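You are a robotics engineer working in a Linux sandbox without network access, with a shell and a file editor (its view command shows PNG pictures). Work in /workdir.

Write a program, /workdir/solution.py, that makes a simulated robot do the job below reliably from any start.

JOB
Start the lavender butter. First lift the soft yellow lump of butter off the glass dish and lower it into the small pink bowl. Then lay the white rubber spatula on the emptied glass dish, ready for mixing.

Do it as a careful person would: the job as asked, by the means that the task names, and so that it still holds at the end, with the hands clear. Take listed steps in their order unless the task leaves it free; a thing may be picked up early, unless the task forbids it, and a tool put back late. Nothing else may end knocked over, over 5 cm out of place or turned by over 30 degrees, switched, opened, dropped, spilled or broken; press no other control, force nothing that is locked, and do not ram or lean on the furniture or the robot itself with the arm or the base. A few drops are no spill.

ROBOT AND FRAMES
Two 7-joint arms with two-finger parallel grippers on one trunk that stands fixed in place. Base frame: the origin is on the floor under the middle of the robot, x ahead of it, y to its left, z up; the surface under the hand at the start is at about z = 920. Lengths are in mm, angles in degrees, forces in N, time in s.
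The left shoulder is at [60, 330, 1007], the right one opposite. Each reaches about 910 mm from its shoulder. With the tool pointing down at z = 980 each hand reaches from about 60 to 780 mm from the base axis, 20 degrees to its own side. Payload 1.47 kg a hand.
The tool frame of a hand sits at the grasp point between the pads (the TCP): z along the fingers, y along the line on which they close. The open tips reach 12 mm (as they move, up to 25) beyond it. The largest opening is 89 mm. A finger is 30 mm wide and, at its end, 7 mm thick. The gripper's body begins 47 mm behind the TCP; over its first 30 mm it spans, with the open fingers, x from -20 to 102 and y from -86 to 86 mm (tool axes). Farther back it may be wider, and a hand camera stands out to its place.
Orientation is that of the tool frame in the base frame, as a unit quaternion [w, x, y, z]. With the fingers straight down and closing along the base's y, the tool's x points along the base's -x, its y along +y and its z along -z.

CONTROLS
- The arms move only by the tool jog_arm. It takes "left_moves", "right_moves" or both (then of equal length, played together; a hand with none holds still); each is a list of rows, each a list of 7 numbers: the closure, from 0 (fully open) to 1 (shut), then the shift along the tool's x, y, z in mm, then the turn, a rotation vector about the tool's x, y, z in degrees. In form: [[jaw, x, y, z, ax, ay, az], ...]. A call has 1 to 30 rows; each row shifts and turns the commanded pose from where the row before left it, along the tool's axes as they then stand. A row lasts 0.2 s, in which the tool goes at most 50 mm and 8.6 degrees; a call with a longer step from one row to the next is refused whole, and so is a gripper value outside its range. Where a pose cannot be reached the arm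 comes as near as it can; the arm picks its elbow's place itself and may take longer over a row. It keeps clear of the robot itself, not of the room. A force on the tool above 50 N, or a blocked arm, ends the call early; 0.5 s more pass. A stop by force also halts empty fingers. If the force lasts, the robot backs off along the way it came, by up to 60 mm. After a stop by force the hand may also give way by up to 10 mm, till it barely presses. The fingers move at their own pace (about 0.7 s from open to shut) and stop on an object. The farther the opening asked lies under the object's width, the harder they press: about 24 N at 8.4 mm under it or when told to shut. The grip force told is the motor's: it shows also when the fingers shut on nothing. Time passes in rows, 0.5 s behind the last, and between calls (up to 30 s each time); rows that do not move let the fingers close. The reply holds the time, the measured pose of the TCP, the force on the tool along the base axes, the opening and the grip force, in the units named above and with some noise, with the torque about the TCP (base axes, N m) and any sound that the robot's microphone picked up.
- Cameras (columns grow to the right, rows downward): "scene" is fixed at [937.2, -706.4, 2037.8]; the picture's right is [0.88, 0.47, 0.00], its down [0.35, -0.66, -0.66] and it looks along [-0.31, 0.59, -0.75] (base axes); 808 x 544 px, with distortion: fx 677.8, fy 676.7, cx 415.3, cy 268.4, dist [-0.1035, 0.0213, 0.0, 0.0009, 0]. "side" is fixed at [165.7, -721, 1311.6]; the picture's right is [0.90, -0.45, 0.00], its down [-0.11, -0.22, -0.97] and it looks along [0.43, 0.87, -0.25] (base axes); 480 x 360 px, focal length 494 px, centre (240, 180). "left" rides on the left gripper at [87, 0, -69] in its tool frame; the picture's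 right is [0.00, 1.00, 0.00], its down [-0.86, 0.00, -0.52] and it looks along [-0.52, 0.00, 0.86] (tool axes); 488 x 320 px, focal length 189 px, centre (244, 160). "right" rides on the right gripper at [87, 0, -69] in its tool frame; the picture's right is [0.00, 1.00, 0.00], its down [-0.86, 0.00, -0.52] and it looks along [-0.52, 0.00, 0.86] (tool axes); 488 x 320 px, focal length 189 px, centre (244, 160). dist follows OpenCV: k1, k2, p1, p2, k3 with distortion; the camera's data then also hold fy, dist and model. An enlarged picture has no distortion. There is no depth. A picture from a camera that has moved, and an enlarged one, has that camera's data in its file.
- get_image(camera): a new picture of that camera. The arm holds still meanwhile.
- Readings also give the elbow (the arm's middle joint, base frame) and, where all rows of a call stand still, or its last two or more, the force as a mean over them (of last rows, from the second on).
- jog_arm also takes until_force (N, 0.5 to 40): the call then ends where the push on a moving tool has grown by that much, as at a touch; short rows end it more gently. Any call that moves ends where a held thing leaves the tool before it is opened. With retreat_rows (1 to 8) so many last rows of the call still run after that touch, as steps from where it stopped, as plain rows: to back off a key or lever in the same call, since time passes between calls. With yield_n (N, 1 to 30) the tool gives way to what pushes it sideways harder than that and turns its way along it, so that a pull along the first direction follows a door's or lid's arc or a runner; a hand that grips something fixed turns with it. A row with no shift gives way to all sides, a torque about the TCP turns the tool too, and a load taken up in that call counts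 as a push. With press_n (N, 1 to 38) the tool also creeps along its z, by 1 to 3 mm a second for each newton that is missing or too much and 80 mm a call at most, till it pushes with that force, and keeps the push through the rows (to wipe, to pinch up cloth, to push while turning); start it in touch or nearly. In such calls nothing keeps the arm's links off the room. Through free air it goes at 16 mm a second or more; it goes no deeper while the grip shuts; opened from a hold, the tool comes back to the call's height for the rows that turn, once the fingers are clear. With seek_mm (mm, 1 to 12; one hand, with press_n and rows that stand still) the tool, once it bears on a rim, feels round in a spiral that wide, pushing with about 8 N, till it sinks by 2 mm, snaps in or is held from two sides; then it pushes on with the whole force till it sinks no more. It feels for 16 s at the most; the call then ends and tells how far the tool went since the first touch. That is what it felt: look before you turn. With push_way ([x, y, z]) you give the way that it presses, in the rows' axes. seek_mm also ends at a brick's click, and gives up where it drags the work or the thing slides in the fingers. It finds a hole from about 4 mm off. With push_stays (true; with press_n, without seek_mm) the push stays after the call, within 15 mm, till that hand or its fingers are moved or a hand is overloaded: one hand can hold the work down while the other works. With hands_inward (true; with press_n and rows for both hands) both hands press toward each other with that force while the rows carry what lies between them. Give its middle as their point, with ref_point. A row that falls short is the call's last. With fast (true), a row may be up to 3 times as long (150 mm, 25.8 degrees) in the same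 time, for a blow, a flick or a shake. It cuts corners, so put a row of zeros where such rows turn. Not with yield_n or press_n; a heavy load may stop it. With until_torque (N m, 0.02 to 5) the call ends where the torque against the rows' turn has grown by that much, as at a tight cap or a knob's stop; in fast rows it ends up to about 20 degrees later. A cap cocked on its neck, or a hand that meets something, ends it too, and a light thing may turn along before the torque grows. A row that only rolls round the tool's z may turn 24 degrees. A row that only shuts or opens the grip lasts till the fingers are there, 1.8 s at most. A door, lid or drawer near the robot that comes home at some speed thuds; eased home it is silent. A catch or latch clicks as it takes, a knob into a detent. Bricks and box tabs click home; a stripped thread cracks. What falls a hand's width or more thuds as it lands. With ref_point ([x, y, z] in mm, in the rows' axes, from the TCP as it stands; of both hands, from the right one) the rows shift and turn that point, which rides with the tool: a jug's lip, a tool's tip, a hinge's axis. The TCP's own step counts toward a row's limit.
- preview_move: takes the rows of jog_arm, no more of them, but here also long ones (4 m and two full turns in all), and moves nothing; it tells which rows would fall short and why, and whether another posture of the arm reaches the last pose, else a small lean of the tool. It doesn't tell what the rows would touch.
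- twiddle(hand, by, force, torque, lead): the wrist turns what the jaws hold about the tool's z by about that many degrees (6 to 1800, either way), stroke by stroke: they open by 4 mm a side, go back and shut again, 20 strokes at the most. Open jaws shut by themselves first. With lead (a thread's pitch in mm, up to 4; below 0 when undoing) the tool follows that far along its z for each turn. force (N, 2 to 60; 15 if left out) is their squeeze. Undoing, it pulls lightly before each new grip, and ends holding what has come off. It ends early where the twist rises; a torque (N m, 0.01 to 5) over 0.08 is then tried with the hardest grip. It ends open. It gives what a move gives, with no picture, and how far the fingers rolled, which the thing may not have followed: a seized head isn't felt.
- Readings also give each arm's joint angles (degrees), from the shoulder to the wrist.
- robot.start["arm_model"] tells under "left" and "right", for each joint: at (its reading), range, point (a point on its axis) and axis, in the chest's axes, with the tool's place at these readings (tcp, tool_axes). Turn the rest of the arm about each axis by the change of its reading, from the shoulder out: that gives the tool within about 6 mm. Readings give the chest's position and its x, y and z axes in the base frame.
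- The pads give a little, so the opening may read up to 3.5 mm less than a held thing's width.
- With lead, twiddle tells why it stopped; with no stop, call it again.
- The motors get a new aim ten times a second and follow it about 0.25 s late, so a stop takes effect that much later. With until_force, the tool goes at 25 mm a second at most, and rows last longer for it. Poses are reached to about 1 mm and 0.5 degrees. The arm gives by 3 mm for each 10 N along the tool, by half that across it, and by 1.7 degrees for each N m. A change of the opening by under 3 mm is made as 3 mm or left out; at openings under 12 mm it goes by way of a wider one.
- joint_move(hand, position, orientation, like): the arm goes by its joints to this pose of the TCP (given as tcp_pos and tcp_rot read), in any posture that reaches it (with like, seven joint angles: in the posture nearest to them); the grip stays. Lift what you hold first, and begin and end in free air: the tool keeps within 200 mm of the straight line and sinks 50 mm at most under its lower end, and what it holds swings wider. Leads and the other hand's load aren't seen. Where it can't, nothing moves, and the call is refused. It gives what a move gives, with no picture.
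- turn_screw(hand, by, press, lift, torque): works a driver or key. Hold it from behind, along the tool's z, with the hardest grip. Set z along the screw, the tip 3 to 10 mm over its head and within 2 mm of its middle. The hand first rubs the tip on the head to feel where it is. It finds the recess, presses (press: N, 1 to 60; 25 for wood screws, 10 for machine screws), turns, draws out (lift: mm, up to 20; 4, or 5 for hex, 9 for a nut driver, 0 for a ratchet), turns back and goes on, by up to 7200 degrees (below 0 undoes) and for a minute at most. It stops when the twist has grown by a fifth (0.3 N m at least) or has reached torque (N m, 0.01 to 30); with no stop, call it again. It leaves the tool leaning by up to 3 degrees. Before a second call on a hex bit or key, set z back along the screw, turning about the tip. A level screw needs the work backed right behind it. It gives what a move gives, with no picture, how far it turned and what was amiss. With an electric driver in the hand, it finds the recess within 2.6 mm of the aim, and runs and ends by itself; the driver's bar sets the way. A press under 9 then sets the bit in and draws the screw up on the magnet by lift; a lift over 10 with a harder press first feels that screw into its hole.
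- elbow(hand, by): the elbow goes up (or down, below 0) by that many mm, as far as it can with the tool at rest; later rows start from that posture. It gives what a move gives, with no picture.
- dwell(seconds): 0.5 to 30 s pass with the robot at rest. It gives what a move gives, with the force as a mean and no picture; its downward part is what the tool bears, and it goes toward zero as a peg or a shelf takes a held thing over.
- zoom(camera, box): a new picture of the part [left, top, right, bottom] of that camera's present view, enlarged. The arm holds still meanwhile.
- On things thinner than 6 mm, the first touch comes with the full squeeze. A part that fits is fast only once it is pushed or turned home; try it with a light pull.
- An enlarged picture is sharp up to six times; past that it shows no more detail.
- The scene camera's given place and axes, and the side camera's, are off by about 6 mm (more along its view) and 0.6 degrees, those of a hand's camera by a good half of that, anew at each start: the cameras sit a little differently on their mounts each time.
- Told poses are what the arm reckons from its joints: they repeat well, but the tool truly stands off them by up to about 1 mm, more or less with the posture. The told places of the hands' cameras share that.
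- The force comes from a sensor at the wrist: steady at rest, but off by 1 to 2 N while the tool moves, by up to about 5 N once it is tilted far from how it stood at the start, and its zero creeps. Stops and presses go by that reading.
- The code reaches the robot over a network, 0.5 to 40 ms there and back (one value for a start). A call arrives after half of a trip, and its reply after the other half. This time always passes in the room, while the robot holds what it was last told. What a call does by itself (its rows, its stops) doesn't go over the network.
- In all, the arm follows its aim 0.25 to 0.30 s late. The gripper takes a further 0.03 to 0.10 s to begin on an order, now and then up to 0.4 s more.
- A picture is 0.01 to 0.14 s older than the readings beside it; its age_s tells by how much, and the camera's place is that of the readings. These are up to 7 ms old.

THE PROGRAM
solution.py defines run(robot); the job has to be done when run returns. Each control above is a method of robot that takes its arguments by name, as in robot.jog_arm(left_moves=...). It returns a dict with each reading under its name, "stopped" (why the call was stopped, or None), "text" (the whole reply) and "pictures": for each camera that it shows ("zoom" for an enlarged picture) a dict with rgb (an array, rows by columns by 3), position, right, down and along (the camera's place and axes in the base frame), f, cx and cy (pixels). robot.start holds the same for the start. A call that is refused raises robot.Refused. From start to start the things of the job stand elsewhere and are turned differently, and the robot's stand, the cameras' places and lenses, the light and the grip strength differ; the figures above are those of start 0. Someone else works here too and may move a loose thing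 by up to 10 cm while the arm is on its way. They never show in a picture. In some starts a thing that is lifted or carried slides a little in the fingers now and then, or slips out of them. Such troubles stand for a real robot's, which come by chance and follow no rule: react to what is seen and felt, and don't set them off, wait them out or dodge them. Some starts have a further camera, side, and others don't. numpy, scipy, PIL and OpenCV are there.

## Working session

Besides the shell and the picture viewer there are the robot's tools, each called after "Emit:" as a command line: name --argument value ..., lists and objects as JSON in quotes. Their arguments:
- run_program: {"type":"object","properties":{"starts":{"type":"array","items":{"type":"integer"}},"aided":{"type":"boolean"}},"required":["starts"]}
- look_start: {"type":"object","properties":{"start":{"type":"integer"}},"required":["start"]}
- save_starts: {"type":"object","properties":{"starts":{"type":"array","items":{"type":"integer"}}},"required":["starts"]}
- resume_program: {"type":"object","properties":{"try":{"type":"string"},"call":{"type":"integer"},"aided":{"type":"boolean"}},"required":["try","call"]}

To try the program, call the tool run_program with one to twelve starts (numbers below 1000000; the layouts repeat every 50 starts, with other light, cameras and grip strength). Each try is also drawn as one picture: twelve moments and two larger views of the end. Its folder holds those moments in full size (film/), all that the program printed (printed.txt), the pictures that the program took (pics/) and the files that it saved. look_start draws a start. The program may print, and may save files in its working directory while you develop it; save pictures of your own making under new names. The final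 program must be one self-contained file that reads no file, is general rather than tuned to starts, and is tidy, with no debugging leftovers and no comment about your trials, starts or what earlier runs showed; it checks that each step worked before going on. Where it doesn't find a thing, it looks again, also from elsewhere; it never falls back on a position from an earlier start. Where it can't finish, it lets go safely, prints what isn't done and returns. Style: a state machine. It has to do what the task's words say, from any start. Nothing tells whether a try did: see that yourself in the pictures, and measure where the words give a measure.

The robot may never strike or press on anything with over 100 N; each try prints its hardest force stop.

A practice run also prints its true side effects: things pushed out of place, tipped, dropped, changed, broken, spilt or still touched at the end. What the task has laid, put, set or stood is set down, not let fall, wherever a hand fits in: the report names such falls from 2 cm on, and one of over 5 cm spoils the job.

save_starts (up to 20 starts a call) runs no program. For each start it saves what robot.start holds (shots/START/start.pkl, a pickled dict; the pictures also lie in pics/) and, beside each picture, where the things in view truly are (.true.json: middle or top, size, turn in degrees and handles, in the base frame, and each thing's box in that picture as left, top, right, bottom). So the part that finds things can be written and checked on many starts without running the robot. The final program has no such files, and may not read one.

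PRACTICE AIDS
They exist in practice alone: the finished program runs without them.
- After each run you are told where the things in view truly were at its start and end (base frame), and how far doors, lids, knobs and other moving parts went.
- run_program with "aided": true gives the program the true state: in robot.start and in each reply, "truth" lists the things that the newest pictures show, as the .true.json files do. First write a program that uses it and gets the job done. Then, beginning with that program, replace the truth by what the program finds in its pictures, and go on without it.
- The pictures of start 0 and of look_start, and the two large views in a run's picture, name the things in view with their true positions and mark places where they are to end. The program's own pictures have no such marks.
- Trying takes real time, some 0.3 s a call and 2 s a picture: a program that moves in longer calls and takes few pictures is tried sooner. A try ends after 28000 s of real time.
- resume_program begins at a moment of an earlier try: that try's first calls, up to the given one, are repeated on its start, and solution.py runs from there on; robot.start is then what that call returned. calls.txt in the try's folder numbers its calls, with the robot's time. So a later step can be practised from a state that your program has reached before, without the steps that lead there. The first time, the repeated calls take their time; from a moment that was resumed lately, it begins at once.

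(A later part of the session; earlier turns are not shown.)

```bash
cd /workdir; cat p_head.py p_vision.py
```

```text
"""Start the lavender butter: the butter goes into the pink bowl, then the spatula onto the glass dish.

Lengths are in mm, angles in degrees, forces in N; places are in the base frame.
"""
import itertools
from contextlib import suppress
from dataclasses import dataclass, replace
from enum import Enum, auto
from functools import cached_property

import cv2
import numpy as np
from scipy import fft, ndimage
from scipy.spatial import cKDTree
from scipy.spatial.transform import Rotation

UP = np.array([0.0, 0.0, 1.0])

# The things. Heights are nominal: every grip and every setting down finds its own by touch.
COUNTER = 920.0
BOARD = COUNTER + 4
DISH_FLOOR, DISH_RIM, DISH_RADIUS, DISH_RING = COUNTER + 6, COUNTER + 31, 85.0, (50.0, 59.0)
BOWL_FLOOR, BOWL_RIM, BOWL_RADIUS = COUNTER + 7, COUNTER + 74, 71.5
OUTER_RADII = {"dish": 104.0, "bowl": BOWL_RADIUS, "butter": 40.0}
# What stands in the way of a hand, as discs of a radius at a height; the dish's reaches halfway along its handles.
WALLS = {"dish": [(94, DISH_RIM)],
         "bowl": [(48, COUNTER + 15), (60, COUNTER + 30), (68, COUNTER + 50), (BOWL_RADIUS, BOWL_RIM)]}
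NECK, BALANCE = 38.0, 25.0     # where the blade begins and where the spatula balances, from its middle
SPATULA_SIDE = [(-110, 0), (-110, 7), (NECK, 5.3), (43, 14), (52, 20), (74, 21), (97, 20), (106, 13), (110, 0)]
WORK_MIDDLE, WORK_HALF = np.array([650.0, 0.0, COUNTER]), 400.0


def wrap(angle):
    return (angle + 180.0) % 360.0 - 180.0


def heading(yaw):
    return np.array([np.cos(np.radians(yaw)), np.sin(np.radians(yaw)), 0.0])


def bearing(way):
    return float(np.degrees(np.arctan2(way[1], way[0])))


def at(place, z):
    return np.array([place[0], place[1], z], float)


def apart(a, b):
    """Distance in plan."""
    return float(np.hypot(a[0] - b[0], a[1] - b[1]))


# ---------------------------------------------------------------------------------------------- seeing

@dataclass
class Sighting:
    place: np.ndarray
    yaw: float = 0.0      # of the long axis; for the spatula, from the handle to the blade
    score: float = 0.0
    sure: bool = True


def project(picture, points):
    """Column and row of points in a picture; far outside it for points that it cannot show."""
    rays = points - picture["position"]
    depth = rays @ picture["along"]
    x, y = (rays @ picture[axis] / np.maximum(depth, 1.0) for axis in ("right", "down"))
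    r2 = x * x + y * y
    hidden = depth < 1.0
    if picture.get("dist") is not None:
        k1, k2, p1, p2, k3 = picture["dist"]
        gain = 1 + r2 * (k1 + r2 * (k2 + r2 * k3))
        x, y = (x * gain + 2 * p1 * x * y + p2 * (r2 + 2 * x * x),
                y * gain + 2 * p2 * x * y + p1 * (r2 + 2 * y * y))
        hidden = hidden | (r2 > 1.5)
    column = picture["cx"] + picture["f"] * x
    row = picture["cy"] + picture.get("fy", picture["f"]) * y
    return np.where(hidden, -1e4, column), np.where(hidden, -1e4, row)


def painted_out(picture, balls):
    """The picture with black over the balls, so that what they hide counts as unseen."""
    rgb = picture["rgb"].copy()
    for *centre, radius in balls:
        column, row = project(picture, np.array(centre))
        size = (radius + 10) * picture["f"] / max((centre - picture["position"]) @ picture["along"], 100.0)
        cv2.circle(rgb, (int(column), int(row)), int(size), (0, 0, 0), cv2.FILLED)
    return {**picture, "rgb": rgb}


def blur(image, sigma):
    return cv2.GaussianBlur(image, (0, 0), sigma)


def log_colours(rgb):
    return np.moveaxis(np.log(rgb + 8), -1, 0)


def correlate(image, kernel):
    return cv2.filter2D(image.astype(np.float32), -1, kernel.astype(np.float32), borderType=cv2.BORDER_CONSTANT)


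class TopView:
    """A square of the level plane at height z as a picture shows it; rows run along x, columns along y.

    Broad black parts, such as the fingers, are left out of what is valid.
    """

    def __init__(self, picture, middle, half, z, step):
        self.step, self.z = step, z
        ticks = step * np.arange(-round(half / step), round(half / step) + 1)
        self.x, self.y = np.meshgrid(middle[0] + ticks, middle[1] + ticks, indexing="ij")
        column, row = project(picture, np.stack([self.x, self.y, np.full_like(self.x, z)], -1))
        rgb = picture["rgb"].astype(np.float32)
        self.seen = (column > 1) & (column < rgb.shape[1] - 2) & (row > 1) & (row < rgb.shape[0] - 2)
        pixels_per_step = step * picture["f"] / np.linalg.norm(at(middle, z) - picture["position"])
        rgb = cv2.remap(blur(rgb, max(0.6, 0.45 * pixels_per_step)), column.astype(np.float32),
                        row.astype(np.float32), cv2.INTER_LINEAR, borderMode=cv2.BORDER_REPLICATE)
        red, green, blue = log_colours(rgb)
        self.light = (red + green + blue) / 3
        self.red, self.yellow, self.pink = red - green, green - blue, red + blue - 2 * green
        level = np.percentile(self.light[self.seen], 75) if self.seen.any() else 0.0
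        dark = (self.light < level - 1.15).astype(np.uint8)
        broad = cv2.morphologyEx(dark, cv2.MORPH_OPEN, np.ones((2 * round(6 / step) + 1,) * 2, np.uint8))
        margin = int(np.ceil(2 + 2.5 / pixels_per_step))
        self.valid = self.seen & ~ndimage.binary_dilation(self.seen & (broad > 0), iterations=margin)

    def usable(self):
        return self.valid.sum() * self.step ** 2 > 3000

    def above_usual(self, channel):
        return channel - np.median(channel[self.valid])

    def slope(self, channel, least_noise):
        """The gradient as complex numbers (x + iy), in units of its own noise."""
        dx, dy = np.gradient(blur(channel, 0.8))
        slope = (dx + 1j * dy) * self.valid
        return slope / max(np.median(np.abs(slope[self.valid])), least_noise)

    def blobs(self, mask):
        """The connected parts of a mask, each as a mask of its own."""
        labels, count = ndimage.label(ndimage.binary_opening(mask & self.valid))
        return (ndimage.binary_fill_holes(labels == label) for label in range(1, count + 1))

    def matcher(self, field, least_seen):
        """Gives a function that tells, for every cell, how well the field agrees with an outline centred there."""
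        size = self.x.shape[0]
        padded = (fft.next_fast_len(size + int(120 / self.step)),) * 2
        field_spectrum = fft.fft2(field.astype(np.complex64), padded)
        valid_spectrum = fft.rfft2(self.valid.astype(np.float32), padded)

        def match(points, normals):
            cells = tuple(np.round(part / self.step).astype(int) for part in (points.real, points.imag))
            kernel, weight = np.zeros(padded, np.complex64), np.zeros(padded, np.float32)
            np.add.at(kernel, cells, normals / len(points))
            np.add.at(weight, cells, 1 / len(points))
            agreement = fft.ifft2(field_spectrum * fft.fft2(kernel).conj()).real
            seen = fft.irfft2(valid_spectrum * fft.rfft2(weight).conj(), padded)
            return (agreement / np.maximum(seen, least_seen))[:size, :size]
        return match

    def best(self, scores, yaw=0.0):
        cell = np.unravel_index(np.argmax(scores), scores.shape)
        return Sighting(np.array([self.x[cell], self.y[cell], self.z]), yaw, score=float(scores[cell]))


def soften(slope, knee):
    """Weak and strong edges count alike once they stand clear of the noise."""
    return slope / np.hypot(np.abs(slope), knee)


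def circle(count=240):
    return np.exp(2j * np.pi * np.arange(count) / count)


def spatula_outline(breadth):
    """Points round the spatula, a millimetre apart, and their inward normals; the blade shows with that breadth."""
    corners = [complex(along, across * (breadth if along > NECK else 1.0)) for along, across in SPATULA_SIDE]
    corners += [corner.conjugate() for corner in corners[-2::-1]]
    points, normals = [], []
    for a, b in zip(corners, corners[1:]):
        count = round(abs(b - a))
        points += list(a + (b - a) * (np.arange(count) + 0.5) / count)
        normals += [-1j * (b - a) / abs(b - a)] * count
    return np.array(points), np.array(normals)


def find_butter(picture, near, within):
    """The lump is a patch of its own size and its own yellow; its yaw lies across its least width."""
    view = TopView(picture, near, within + 70, COUNTER + 20, 1.0 if within < 150 else 2.0)
    if not view.usable():
        return None
    yellow, red = view.above_usual(blur(view.yellow, 1.0)), view.above_usual(view.red)
    found = []
    for blob in view.blobs(yellow > 0.2):
        cells = np.stack([view.x[blob], view.y[blob]], -1)
        if not 700 < len(cells) * view.step ** 2 < 5000 or apart(cells.mean(0), near) > within:
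            continue
        if not 0.22 < np.median(yellow[blob]) < 0.6 or np.median(red[blob]) > 0.09:
            continue
        yaws = np.arange(0.0, 180.0, 3.0)
        across = cells @ np.array([heading(yaw + 90)[:2] for yaw in yaws]).T
        widths = np.ptp(across, axis=0)
        narrow = np.argmin(ndimage.gaussian_filter1d(widths, 3, mode="wrap"))
        if widths.max() < 105 and widths.min() > 20:
            offset = (across[:, narrow].max() + across[:, narrow].min()) / 2 - across[:, narrow].mean()
            place = at(cells.mean(0), view.z) + offset * heading(yaws[narrow] + 90)
            found.append(Sighting(place, yaws[narrow]))
    return min(found, key=lambda lump: apart(lump.place, near), default=None)


def at_best_range(finder):
    """A camera sits a little nearer or farther than it is told to, which changes the size of what is close by."""
    def find(picture, near, within):
        shifts = (0, -7, 7, 14, 21) if np.linalg.norm(picture["position"] - near) < 350 else (0,)
        sightings = [finder({**picture, "position": picture["position"] + shift * picture["along"]}, near, within)
                     for shift in shifts]
        return max(filter(None, sightings), key=lambda sighting: sighting.score, default=None)
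    return find


@at_best_range
def find_bowl(picture, near, within):
    """The bowl is a pink disc with a round rim."""
    view = TopView(picture, near, within + 100, BOWL_RIM, 1.5 if within < 150 else 2.5)
    if not view.usable():
        return None
    rim = view.matcher(soften(view.slope(view.pink, 0.002), 4), 0.6)(BOWL_RADIUS * circle(), -circle())
    ticks = np.arange(-round(60 / view.step), round(60 / view.step) + 1) * view.step
    disc = np.hypot(*np.meshgrid(ticks, ticks)) < 60
    pink = view.valid & (view.pink > np.percentile(view.pink[view.valid], 30) + 0.17)
    filled = correlate(pink, disc) / np.maximum(correlate(view.valid, disc), 0.6 * disc.sum())
    bowl = view.best(rim * (filled > 0.45) * (np.hypot(view.x - near[0], view.y - near[1]) < within))
    return bowl if bowl.score > 0.4 else None


@at_best_range
def find_dish(picture, near, within):
    """The glass shows little of itself but the dark ring of its foot."""
    view = TopView(picture, near, within + 80, COUNTER + 2, 1.5 if within < 150 else 2.5)
    if not view.usable():
        return None
    match = view.matcher(soften(view.slope(view.light, 0.004), 5), 0.6)
    inner, outer = match(DISH_RING[0] * circle(), -circle()), match(DISH_RING[1] * circle(), circle())
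    dish = view.best(np.minimum(inner, outer) * (np.hypot(view.x - near[0], view.y - near[1]) < within))
    return dish if dish.score > 0.4 else None


def match_spatula(picture, near, within, z, breadth):
    """The spatula is known by its outline: all yaws are tried coarsely, then the best few places finely.

    It is lighter and redder than what it lies on, but glare can spoil either cue, so several blends are tried.
    """
    points, normals = spatula_outline(breadth)
    in_blade, on_left = points.real > NECK, points.imag > 0
    quarters = [(in_blade == blade) & (on_left == left) for blade in (False, True) for left in (False, True)]

    def search(middle, radius, step, yaws, parts, red_shares):
        """The best place for each yaw and blend; a weak part of the outline weighs most."""
        view = TopView(picture, middle, radius + 125, z, step)
        if not view.usable():
            return
        allowed = np.hypot(view.x - middle[0], view.y - middle[1]) < radius
        light, red = view.slope(view.light, 0.002), view.slope(view.red, 0.0007)
        for share in red_shares:
            match = view.matcher(soften(light + share * red, 4), 0.7)
            for yaw in yaws:
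                turn = np.exp(1j * np.radians(yaw))
                scores = np.array([match(points[part] * turn, normals[part] * turn) for part in parts])
                yield view.best((scores.mean(0) + scores.min(0)) / 2 * allowed, yaw)

    guesses = []
    coarse = search(near, within, 2.5, np.arange(0.0, 360.0, 3.0), [in_blade, ~in_blade], (0.0, 1.0))
    for guess in sorted(coarse, key=lambda sighting: -sighting.score):
        if all(abs(wrap(guess.yaw - other.yaw)) > 10 or apart(guess.place, other.place) > 40 for other in guesses):
            guesses.append(guess)
    fine = [sighting for guess in guesses[:6] for sighting in
            search(guess.place, 12, 1.25, guess.yaw + np.arange(-2.0, 2.1), quarters, (0.0, 0.5, 1.5))]
    return max(fine, key=lambda sighting: sighting.score, default=Sighting(at(near, z)))


def find_spatula(picture, near, within):
    """It may lie flat, on edge, with one end up or across the dish; the height last known is tried first."""
    ways_to_lie = [(BOARD + 5, 1.0), (BOARD + 5, 0.9), (BOARD + 9, 0.65), (BOARD + 18, 1.0), (DISH_RIM + 5, 1.0)]
    best = Sighting(near)
    for z, breadth in sorted(ways_to_lie, key=lambda way: abs(way[0] - near[2])):
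        best = max(best, match_spatula(picture, near, within, z, breadth), key=lambda sighting: sighting.score)
        if best.score > 0.75:
            break
    return replace(best, sure=best.score > 0.78) if best.score > 0.56 else None


def tilt_in_fingers(picture, grip, way, along):
    """How far the held spatula has tipped about the grip, from the outline of the half that the hand's camera sees.

    It is held so far along from its middle, and would point that way if it were level.
    """
    red, green, blue = log_colours(blur(picture["rgb"].astype(np.float32), 1.0))
    slopes = [rightward + 1j * downward for downward, rightward in map(np.gradient, (red - green, green - blue))]
    edges = sum(soften(slope, 6 * max(np.median(np.abs(slope)), 0.0005)) ** 2 for slope in slopes)
    points, normals = spatula_outline(1.0)
    in_view = (points.real - along) * np.sign(-way @ picture["down"]) > 40
    points, normals = points[in_view] - along, normals[in_view]
    weights = np.where(np.abs(normals.real) > 0.7, 3.0, 1.0)[:, None]
    sides = weights * np.stack([points.imag > 0, points.imag <= 0], -1)
    play = itertools.product(range(-6, 7, 3), np.linspace(-8, 8, 27), np.linspace(-0.02, 0.02, 5))
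    outlines = np.array([points * (1 + 1j * turn) + complex(ahead, aside) for ahead, aside, turn in play])

    def fit(tilt):
        plane = np.array([way * np.cos(np.radians(tilt)) + UP * np.sin(np.radians(tilt)), np.cross(UP, way)])
        here, next_to_it = (np.array(project(picture, grip + np.stack([places.real, places.imag], -1) @ plane))
                            for places in (outlines, outlines + 1j * normals))
        direction = np.arctan2(*(next_to_it - here)[::-1]) + np.pi / 2
        agreement = (ndimage.map_coordinates(edges, here[::-1], order=0) * np.exp(-2j * direction)).real
        by_side = np.maximum(agreement @ sides, 0) / np.maximum((here[1] > 0) @ sides, 25)
        return np.sqrt(by_side.prod(1).max())

    return max(range(-42, 43, 6), key=lambda tilt: fit(tilt) / (1 + abs(tilt) / 100))


def front_edge(picture):
    """The x at which the light counter ends toward the robot, in a picture taken from across the counter."""
    view = TopView(picture, WORK_MIDDLE, 480, COUNTER, 8.0)
    middle = len(view.x) // 2
    light = np.percentile((view.light * view.seen)[:middle, middle - 40:middle + 25], 70, axis=1)
    off_counter = np.flatnonzero(light < np.median(light[-20:]) - 0.45)
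    return view.x[off_counter.max(initial=0), 0]


def unlike_counter(picture, counter):
    """The pixels that are darker or yellower than the counter, with a margin for labels and for the camera's aim."""
    red, green, blue = log_colours(blur(picture["rgb"].astype(np.float32), 1.0))
    dark = (red + green + blue) / 3 < np.median(counter.light[counter.valid]) - 0.75
    yellow = green - blue > np.median(counter.yellow[counter.valid]) + 0.2
    distance = np.linalg.norm(picture["position"] - WORK_MIDDLE)
    margin = 18.0 if distance > 900 else 14.0
    return ndimage.distance_transform_edt(~(dark | yellow)) <= margin * picture["f"] / distance


def tall_things(pictures):
    """Points inside whatever stands tall on the counter: from its foot up, no picture shows bare counter there."""
    ticks, levels = np.arange(-560.0, 561.0, 8.0), np.arange(5.0, 225.0, 10.0)
    grid = WORK_MIDDLE + np.stack(np.meshgrid(ticks, ticks, levels, indexing="ij"), -1)
    objections, witnesses = np.zeros((2, *grid.shape[:3]), int)
    for picture in pictures:
        counter = TopView(picture, WORK_MIDDLE, 240, COUNTER, 8.0)
        if counter.usable():
            odd, pixels = unlike_counter(picture, counter), project(picture, grid)[::-1]
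            witnesses += ndimage.map_coordinates(odd, pixels, order=0)
            objections += ndimage.map_coordinates(~odd, pixels, order=0)
    solid, tall = (witnesses >= 2) & (objections == 0), COUNTER + levels > BOWL_RIM
    standing = solid[..., tall] & (solid[..., ~tall].mean(-1, keepdims=True) > 0.4)
    standing &= ndimage.maximum_filter1d(solid[..., tall], 3).cumprod(-1).astype(bool)
    certain = standing & (grid[:, :, tall, 0] > front_edge(pictures[0]) + 35)
    return grid[:, :, tall][certain | (standing & np.roll(certain, -4, axis=0))]
```

```bash
cd /workdir; cat p_motion.py
```

```text
# ---------------------------------------------------------------------------------------------- moving

OPEN = 89.0
GENTLE_GRIP = 5.8
WRIST_BACK, WRIST_ASIDE = 247.0, 76.0     # the wrist's centre from the TCP, along the tool and across it
REACH = 636.0                             # the most asked from shoulder to wrist
WRIST_TURN = 155.0                        # the most asked of the last joint
SWING_LEVEL = COUNTER + 320              # above everything on the counter
ELBOW_UP = [-25.0, -20.0, 0.0, 80.0, 0.0, 115.0, 90.0]     # the joint angles at the lookout
CAMERA = (87, 0, -69)                     # in the tool's axes
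HAND_BALLS = [(0, 0, -160, 45), (0, 0, -205, 45), (0, 0, -252, 46), (0, 18, -90, 42), (0, -18, -90, 42),
              (-45, 0, -105, 32), (50, 0, -95, 22), (87, 0, -75, 26)]


class Setback(Exception):
    """A step did not work out."""


@dataclass(frozen=True)
class Pose:
    """A pose of the tool: its x points along the yaw, and pitch leans the fingers that way."""
    place: np.ndarray
    yaw: float
    pitch: float = 0.0
    roll: float = 0.0

    @cached_property
    def axes(self):
        return Rotation.from_euler("ZYX", [self.yaw, -self.pitch, self.roll], degrees=True).as_matrix() * [1, -1, -1]

    def locate(self, points):
        """Where points given in the tool's axes are."""
        return self.place + np.asarray(points) @ self.axes.T

    def shifted(self, by):
        return replace(self, place=self.place + by)

    def at_height(self, z):
        return replace(self, place=at(self.place, z))

    def backed_off(self, by):
        return self.shifted(-by * self.axes[:, 2])

    def gap(self, other):
        """The distance and the angle to another pose."""
        turn = np.linalg.norm(rotation_vector(self.axes.T @ other.axes))
        return np.linalg.norm(self.place - other.place), np.degrees(turn)

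    def close_to(self, other, distance, angle):
        return all(np.less(self.gap(other), (distance, angle)))


def rotation_vector(matrix):
    return Rotation.from_matrix(matrix).as_rotvec()


def fingertip(opening):
    """How far the tips stand out beyond the TCP; the fingers swing forward as they close."""
    return np.sqrt(55.0 ** 2 - ((opening - 18) / 2) ** 2) - 30.0


def touching(point, yaw, pitch, opening):
    """The pose in which the fingertips stand on a level surface, on either side of the point."""
    sine, cosine = np.sin(np.radians(pitch)), np.cos(np.radians(pitch))
    behind = fingertip(opening) * sine - 15 * min(1.0, pitch / 30) * cosine
    return Pose(point - behind * heading(yaw) + (fingertip(opening) * cosine + 15 * sine) * UP, yaw, pitch)


class Linkage:
    """The arm's joints and links, to tell beforehand where the whole arm will pass."""

    def __init__(self, start, side):
        self.model = {name: np.array(values) for name, values in start["arm_model"][side].items()}
        self.chest = np.array(start["chest position"])
        self.shoulder = self.chest + self.model["point"][0]
        self.outward = np.sign(self.shoulder[1])

    def frames(self, angles):
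        """The joints' points and axes, and the tool's place and axes."""
        turn, shift, points, axes = np.eye(3), self.chest, [], []
        for point, axis, angle in zip(self.model["point"], self.model["axis"], angles - self.model["at"]):
            points.append(turn @ point + shift)
            axes.append(turn @ axis)
            turn = turn @ cv2.Rodrigues(axis * np.radians(angle))[0]
            shift = points[-1] - turn @ point
        return np.array(points), np.array(axes), turn @ self.model["tcp"] + shift, turn @ self.model["tool_axes"].T

    def solve(self, angles, pose):
        """Like the arm itself, takes the least change of the joints that gives the pose; None if there is none."""
        for _ in range(6):
            points, axes, place, tool = self.frames(angles)
            error = np.append((pose.place - place) / 1000, rotation_vector(pose.axes @ tool.T))
            if np.linalg.norm(error) < 0.003:
                low, high = self.model["range"].T
                return angles if np.all((low < angles) & (angles < high)) else None
            jacobian = np.vstack([np.cross(axes, place - points).T / 1000, axes.T])
            angles = angles + np.degrees(jacobian.T @ np.linalg.solve(jacobian @ jacobian.T + 1e-5 * np.eye(6), error))
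        return None

    def balls(self, angles):
        """Elbow, forearm and wrist as rows of centre and radius; the housings bulge to the outer side."""
        points, axes = self.frames(angles)[:2]
        elbow, wrist = points[3], points[5]
        waist = wrist + 170 * self.outward * axes[4]
        elbow_cap, wrist_cap = elbow + 62 * self.outward * axes[3], wrist + 58 * self.outward * axes[5]
        big = [points[2], elbow, *np.linspace(elbow_cap, waist, 4)]
        small = [wrist, *np.linspace(wrist_cap, waist, 4)[:3]]
        return [[*centre, 58] for centre in big] + [[*centre, 56] for centre in small]

    def wrist(self, pose):
        along = pose.axes[:, 2]
        on_axis = pose.place - WRIST_BACK * along
        inward = self.shoulder - on_axis
        inward -= (inward @ along) * along
        return on_axis + WRIST_ASIDE * inward / np.linalg.norm(inward)

    def stretch(self, pose):
        return np.linalg.norm(self.wrist(pose) - self.shoulder)

    def wrist_turn(self, pose):
        return wrap(pose.yaw - bearing(pose.place - self.shoulder))

    def reaches(self, pose):
        return abs(self.wrist_turn(pose)) <= WRIST_TURN and self.stretch(pose) <= REACH

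    def within_reach(self, pose):
        """The pose, drawn toward the shoulder as far as need be."""
        for _ in range(4):
            excess = self.stretch(pose) - REACH
            if excess <= 0:
                break
            pose = pose.shifted(excess * heading(bearing(self.shoulder - self.wrist(pose))))
        return pose

    def route(self, corners, step=30.0, turn=6.5):
        """Poses along straight legs through the corners, as far as they are in reach; the wrist avoids its stop."""
        def numbers(pose):
            yaw = bearing(pose.place - self.shoulder) + self.wrist_turn(pose)
            return np.array([*pose.place, yaw, pose.pitch, pose.roll])

        poses = []
        for a, b in zip(map(numbers, corners), map(numbers, corners[1:])):
            count = int(np.ceil(max(np.linalg.norm((b - a)[:3]) / step, np.linalg.norm((b - a)[3:]) / turn) - 0.02))
            poses += [Pose(point[:3], *point[3:]) for point in np.linspace(a, b, count + 1)[1:]]
        return [self.within_reach(pose) for pose in poses or corners[-1:]]


class Arm(Linkage):
    def __init__(self, robot, side):
        super().__init__(robot.start, side)
        self.robot, self.side, self.reply = robot, side, robot.start
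        place = at([370.0, 470.0 * self.outward], COUNTER + 360)
        self.lookout = Pose(place, bearing(place - WORK_MIDDLE + (60, 0, 0)), -20.0)
        self.opening = OPEN
        self.load = None

    def reading(self, name):
        return self.reply[f"{self.side}_{name}"]

    @property
    def pose(self):
        axes = Rotation.from_quat(np.roll(self.reading("tcp_rot"), -1)).as_matrix()
        yaw, pitch, roll = Rotation.from_matrix(axes * [1, -1, -1]).as_euler("ZYX", degrees=True)
        return Pose(np.array(self.reading("tcp_pos")), yaw, -pitch, roll)

    @property
    def angles(self):
        return np.array(self.reading("joint angles"))

    def hand(self, pose, opening):
        """Hand and load as rows of centre and radius."""
        fingers = [(0, side * (opening / 2 + out), z, radius)
                   for side in (1, -1) for out, z, radius in ((0, 5, 18), (5, -15, 18), (18, -40, 26))]
        balls = np.array(HAND_BALLS + fingers + (self.load.balls if self.load else []), float)
        balls[:, :3] = pose.locate(balls[:, :3])
        return balls

    def body(self, angles, pose, opening):
        return np.vstack([self.hand(pose, opening), self.balls(angles)])

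    def sweep(self, poses, opening):
        """The body at each of the poses, or None if the arm cannot follow them."""
        angles, bodies = self.angles, []
        for pose in poses:
            angles = self.solve(angles, pose)
            if angles is None:
                return None
            bodies.append(self.body(angles, pose, opening))
        return np.array(bodies)

    def rows(self, poses):
        rows = []
        for a, b in zip([self.pose] + poses, poses):
            turn = np.degrees(rotation_vector(a.axes.T @ b.axes))
            rows.append([1 - self.opening / OPEN, *(a.axes.T @ (b.place - a.place)).tolist(), *turn.tolist()])
        return rows

    def jog(self, rows, **options):
        self.reply = self.robot.jog_arm(**{f"{self.side}_moves": rows}, **options)
        return self.reply["stopped"]

    def follow(self, poses, feel=None):
        """Goes through the poses. With feel, it stops at a push of that size, and tells whether it did."""
        options = {"until_force": feel} if feel else {}
        while poses:
            leg, poses = poses[:30], poses[30:]
            stopped = self.jog(self.rows(leg), **options) or ""
            if self.load and (not self.holds() or "left the tool" in stopped):
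                if not self.squeeze():
                    raise Setback(f"the {self.load.name} slipped out of the fingers")
                ahead = leg[np.argmin([sum(self.pose.gap(pose)) for pose in leg]) + 1:] + poses
                poses = ahead and self.route([self.pose, ahead[0]]) + ahead[1:]
            elif feel and "the force" in stopped:
                return True
            elif stopped:
                raise Setback(f"the {self.side} arm was stopped: {stopped}")
        return False

    def move(self, *corners, step=30.0, feel=None):
        return self.follow(self.route([self.pose, *corners], step), feel)

    def set_opening(self, opening, rows=1):
        self.opening = float(np.clip(opening, 0.0, OPEN))
        self.jog([[1 - self.opening / OPEN, 0, 0, 0, 0, 0, 0]] * rows)

    def holds(self):
        return self.reading("finger_force") > 3.0 and self.reading("width") > 5.0

    def squeeze(self):
        """Closes by small steps, no further than it takes to hold a soft thing, and tells whether it holds one."""
        self.set_opening(self.opening, rows=3)
        while self.reading("finger_force") < GENTLE_GRIP and self.opening > 22:
            self.set_opening(self.opening - 3.5, rows=3)
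        return self.holds()

    def park(self):
        """Rises, then swings to the lookout by the joints, which also takes back whatever the elbow has wandered."""
        if self.pose.close_to(self.lookout, 20.0, 8.0):
            return
        if self.pose.place[2] < SWING_LEVEL - 10:
            self.move(self.pose.at_height(SWING_LEVEL))
        orientation = np.roll(Rotation.from_matrix(self.lookout.axes).as_quat(), 1)
        self.reply = self.robot.joint_move(hand=self.side, position=self.lookout.place.tolist(),
                                           orientation=orientation.tolist(), like=ELBOW_UP)
        if self.opening < OPEN:
            self.set_opening(OPEN)
```

```bash
cd /workdir; sed -n 1,290p p_job.py
```

```text
# ---------------------------------------------------------------------------------------------- the job

FINDERS = {"dish": find_dish, "bowl": find_bowl, "butter": find_butter, "spatula": find_spatula}
NEARBY = 140.0            # how far from its last place a thing is sought first
TOUCH = 2.5
MARGIN = 35.0             # the room wanted round the arm
LEAST_ROOM = -3.0         # the balls that stand for the arm are roomier than it is
BUTTER_LEVEL = BOWL_RIM + 60
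BUTTER_OPENING = 72.0
WIDEST_HANDLE = 15.0

# Ways to take the spatula: where along it, the opening, and a cost.
SPATULA_GRIPS = [(along, opening, (12 - along) / 12 + (50 - opening) / 9)
                 for along in (12, -15, -50, -75, -98) for opening in (50, 32)]
# Ways to draw it nearer: where along it, the opening, how far beyond it, and a cost.
SPATULA_HOOKS = [(BALANCE, 70, 42, 3), (10, 24, 28, 5), (-45, 24, 28, 6), (-90, 24, 28, 7), (80, 24, 42, 7)]
MOST_STEPS, MOST_REGRIPS = 45, 3


class State(Enum):
    SURVEY = auto()
    TAKE_BUTTER = auto()
    LOWER_BUTTER = auto()
    TAKE_SPATULA = auto()
    LAY_SPATULA = auto()
    RECOVER = auto()
    GIVE_UP = auto()
    END = auto()


@dataclass
class Plan:
    arm: Arm
    pose: Pose                  # where the work is done
    hover: Pose                 # where the hand looks before it goes there
    opening: float
    cost: float
    avoid: tuple                # of dish and bowl, those that the work is not done in
    along: float = 0.0          # where the spatula is taken, from its middle
    stroke: np.ndarray = None   # set if the spatula is only to be drawn nearer

    def corners(self):
        return [self.pose] if self.stroke is None else [self.pose, self.pose.shifted(self.stroke)]


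@dataclass
class Load:
    name: str
    origin: Pose                # where it was taken
    middle: np.ndarray          # in the tool's axes
    balls: list


def tightness(room):
    """The cost of passing things with so little room."""
    return max(MARGIN - room, 0.0) ** 2 / 130


class Job:
    def __init__(self, robot):
        self.robot = robot
        self.arms = [Arm(robot, "left"), Arm(robot, "right")]
        self.seen = {}
        self.obstacles = cKDTree(np.empty((0, 3)))
        self.to_do = ["butter", "spatula"]
        self.poses_tried = []
        self.regrips = 0

    def run(self):
        actions = {State.SURVEY: self.survey, State.TAKE_BUTTER: self.take_butter,
                   State.LOWER_BUTTER: self.lower_butter, State.TAKE_SPATULA: self.take_spatula,
                   State.LAY_SPATULA: self.lay_spatula, State.RECOVER: self.recover, State.GIVE_UP: self.give_up}
        state, steps = State.SURVEY, 0
        while state is not State.END:
            steps += 1
            state = state if steps < MOST_STEPS else State.GIVE_UP
            try:
                state = actions[state]()
            except (Setback, self.robot.Refused) as trouble:
                print(f"{state.name}: {trouble}")
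                state = State.END if state is State.GIVE_UP else State.RECOVER
        if "butter" in self.to_do:
            print("Not done: the butter is not in the bowl.")
        if "spatula" in self.to_do:
            print("Not done: the spatula is not on the dish.")

    # States.

    def survey(self):
        """With both hands out of the way, finds everything and decides what is left to do."""
        self.park()
        pictures = [self.picture(camera) for camera in ("scene", "left", "right")]
        self.obstacles = cKDTree(tall_things(pictures))
        for name in FINDERS:
            self.search(name, pictures)
        self.clear_map()
        if 0.6 < self.butter_offset() < 1.2:
            self.notice_closely("butter", [self.look_down(self.seen["butter"].place)])
        undone = {"butter": self.butter_offset() > 0.75, "spatula": self.spatula_offset() > 0.45}
        self.to_do = [name for name in undone if undone[name]]
        if not self.to_do:
            self.park()
            return State.END
        return State.TAKE_BUTTER if undone["butter"] else State.TAKE_SPATULA

    def take_butter(self):
        plan = self.approach(self.butter_grips, "butter")
        if not self.land(plan, "butter"):
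            return State.TAKE_BUTTER
        arm = self.make_ready_to_close(plan, 30.0)
        arm.opening = plan.opening - 24
        if not arm.squeeze():
            raise Setback("the fingers closed on no butter")
        arm.load = Load("butter", arm.pose, np.zeros(3), [(0, 0, -5, 30)])
        clear = arm.pose.shifted(self.way_out(["bowl"]) + 40 * UP)
        arm.move(clear, clear.at_height(BUTTER_LEVEL), step=12.0)
        return State.LOWER_BUTTER

    def lower_butter(self):
        plan = self.approach(lambda: self.bowl_places(self.arm), "bowl")
        if not self.land(plan, "bowl"):
            return State.LOWER_BUTTER
        self.let_go()
        self.arm.move(plan.hover, step=15.0)
        return State.SURVEY

    def take_spatula(self):
        plan = self.approach(self.spatula_grips, "spatula")
        if not self.land(plan, "spatula"):
            return State.TAKE_SPATULA
        if plan.stroke is not None:
            self.draw_nearer(plan)
            return State.TAKE_SPATULA
        arm = self.pinch_handle(plan)
        pose, firm = arm.pose, 0.93 * arm.reading("finger_force")
        way = heading(pose.yaw) * np.sign(np.cos(np.radians(pose.yaw - self.seen["spatula"].yaw)))
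        middle = (-touching(np.zeros(3), pose.yaw, pose.pitch, 10.0).place - plan.along * way) @ pose.axes
        balls = [(*(middle + far * way @ pose.axes), 20) for far in np.linspace(-95, 95, 7)]
        arm.load = Load("spatula", pose, middle, balls)
        clear = pose.shifted(self.way_out(plan.avoid) + 12 * UP)
        arm.move(clear, clear.shifted(60 * UP), step=12.0)
        grip = arm.pose.locate(middle) + plan.along * way + 3 * UP
        tilt = tilt_in_fingers(self.picture(arm.side), grip, way, plan.along)
        if self.regrips < MOST_REGRIPS and (abs(tilt) > 15 or arm.reading("finger_force") < firm):
            self.regrips += 1
            raise Setback("the spatula has slid in the fingers")
        return State.LAY_SPATULA

    def lay_spatula(self):
        plan = self.approach(lambda: self.dish_places(self.arm), "dish")
        if not self.land(plan, "dish"):
            return State.LAY_SPATULA
        self.let_go()
        return State.SURVEY

    def recover(self):
        """Sets down what is still held, where it came from if there is a way, and lifts the hand clear."""
        arm = self.arm
        if arm.load and arm.squeeze():
            with suppress(Setback):
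                self.travel(arm, arm.load.origin.shifted(45 * UP))
            with suppress(Setback):
                arm.move(arm.pose.at_height(COUNTER), step=4.0, feel=TOUCH)
        if arm.load:
            self.let_go()
        arm.set_opening(max(arm.opening, arm.reading("width") + 15))
        if arm.pose.place[2] < BOWL_RIM:
            arm.move(arm.pose.backed_off(60))
        arm.park()
        return State.SURVEY

    def give_up(self):
        self.recover()
        return State.END

    # Looking.

    def picture(self, camera):
        picture = self.robot.get_image(camera=camera)["pictures"][camera]
        if camera != "scene":
            return picture
        return painted_out(picture, np.vstack([arm.body(arm.angles, arm.pose, arm.opening) for arm in self.arms]))

    def enlarged(self, camera, picture, place):
        """A sharper picture of the surroundings of a place, or None if the camera does not see it."""
        column, row = project(picture, place)
        height, width = picture["rgb"].shape[:2]
        if not (0 < column < width and 0 < row < height):
            return None
        half = 260 * picture["f"] / np.linalg.norm(place - picture["position"])
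        box = np.clip([column - half, row - half, column + half, row + half], 0, [width, height] * 2)
        return self.robot.zoom(camera=camera, box=[int(edge) for edge in box])["pictures"]["zoom"]

    def notice(self, name, views, expected=None):
        """Seeks a thing in views, each a picture with a place and a radius, and gives the picture that showed it.

        It stops at a sighting that is sure, expected or borne out by another picture; else it takes the best one.
        """
        doubtful = [(expected, None)] if expected else []
        for picture, near, within in views:
            sighting = picture and FINDERS[name](picture, near, within)
            if not sighting:
                continue
            if sighting.sure or any(apart(sighting.place, other.place) < 25 for other, source in doubtful
                                    if source is not picture):
                self.seen[name] = sighting
                return picture
            doubtful.append((sighting, picture))
        doubtful = [(sighting, picture) for sighting, picture in doubtful if picture]
        if not doubtful:
            return None
        self.seen[name], picture = max(doubtful, key=lambda find: find[0].score)
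        return picture

    def notice_closely(self, name, pictures):
        """Finds a thing near its last place, and in the same picture the dish or bowl that stands next to it."""
        last = self.seen[name]
        picture = self.notice(name, ((picture, last.place, NEARBY) for picture in pictures), last)
        for vessel in WALLS:
            if 30 < apart(self.seen[vessel].place, self.seen[name].place) < 160:
                self.notice(vessel, [(picture, self.seen[vessel].place, 40.0)])
        return bool(picture)

    def look_down(self, spot):
        """A picture from well above a spot, by the nearer hand; None if that cannot get there."""
        arm = min(self.arms, key=lambda arm: apart(arm.shoulder, spot))
        try:
            self.travel(arm, touching(at(spot, COUNTER), bearing(spot - arm.shoulder), 30.0, OPEN).backed_off(260))
        except Setback:
            return None
        return self.picture(arm.side)

    def search(self, name, pictures):
        """Tries the pictures at hand, then takes new ones from above, further and further from the last place."""
        last = self.seen.get(name) or (self.seen["dish"] if name == "butter" else None)
        near, radii = (last.place, (NEARBY, WORK_HALF)) if last else (WORK_MIDDLE, (WORK_HALF,))
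        spots = [near] + [WORK_MIDDLE + (x, y, 0) for x in (-150, 150) for y in (-170, 170)]
        at_hand = [(picture, near, within) for within in radii for picture in pictures]
        from_above = ((self.look_down(spot), spot, 250.0) for spot in sorted(spots, key=lambda spot: apart(spot, near)))
        if not self.notice(name, itertools.chain(at_hand, from_above)):
            raise Setback(f"the {name} is not to be seen")

    def views(self, place):
        """Pictures of a place, one by one: by the working hand, by it from higher up, and by the other cameras."""
        arm, pose = self.arm, self.arm.pose
        yield self.picture(arm.side)
        arm.move(pose.shifted(70 * UP), step=15.0)
        from_higher_up = self.picture(arm.side)
        arm.move(pose, step=15.0)
        yield from_higher_up
        for camera in [other.side for other in self.arms if other is not arm] + ["scene"]:
            yield self.enlarged(camera, self.picture(camera), place)

    def look_again(self, name):
        if not self.notice_closely(name, self.views(self.seen[name].place)):
            raise Setback(f"the {name} is no longer where it was")

    def clear_map(self):
        """Takes off the map what only seems to stand over things that are known to be low."""
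        points = self.obstacles.data
        for name, radius in OUTER_RADII.items():
            points = points[np.linalg.norm(points[:, :2] - self.seen[name].place[:2], axis=1) > radius]
        self.obstacles = cKDTree(points)

    def butter_offset(self):
        """From the bowl's middle, in radii."""
        return apart(self.seen["butter"].place, self.seen["bowl"].place) / BOWL_RADIUS

    def spatula_offset(self):
        """From the dish's middle, in radii."""
        spatula = self.seen["spatula"]
        return apart(spatula.place + BALANCE / 2 * heading(spatula.yaw), self.seen["dish"].place) / DISH_RADIUS

    # Planning.

    def bowl_places(self, arm):
        for yaw, pitch in itertools.product([arm.pose.yaw, *range(0, 360, 15)], (0.0, 10.0, 20.0)):
            pose = touching(at(self.seen["bowl"].place, BOWL_FLOOR + 4), yaw, pitch, 30.0)
            yield Plan(arm, pose, pose.at_height(BUTTER_LEVEL), 55.0, pitch / 3, ("dish",))

    def butter_grips(self):
        """Grips across the least width if there is room, from where the bowl does not hide the butter."""
        butter = self.seen["butter"]
        on_dish = apart(butter.place, self.seen["dish"].place) < DISH_RADIUS
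        foot, avoid = at(butter.place, DISH_FLOOR if on_dish else COUNTER), ("bowl",) if on_dish else tuple(WALLS)
        for arm in self.arms:
            onward = min((plan.cost + (not arm.reaches(plan.hover)) for plan in self.bowl_places(arm)
```

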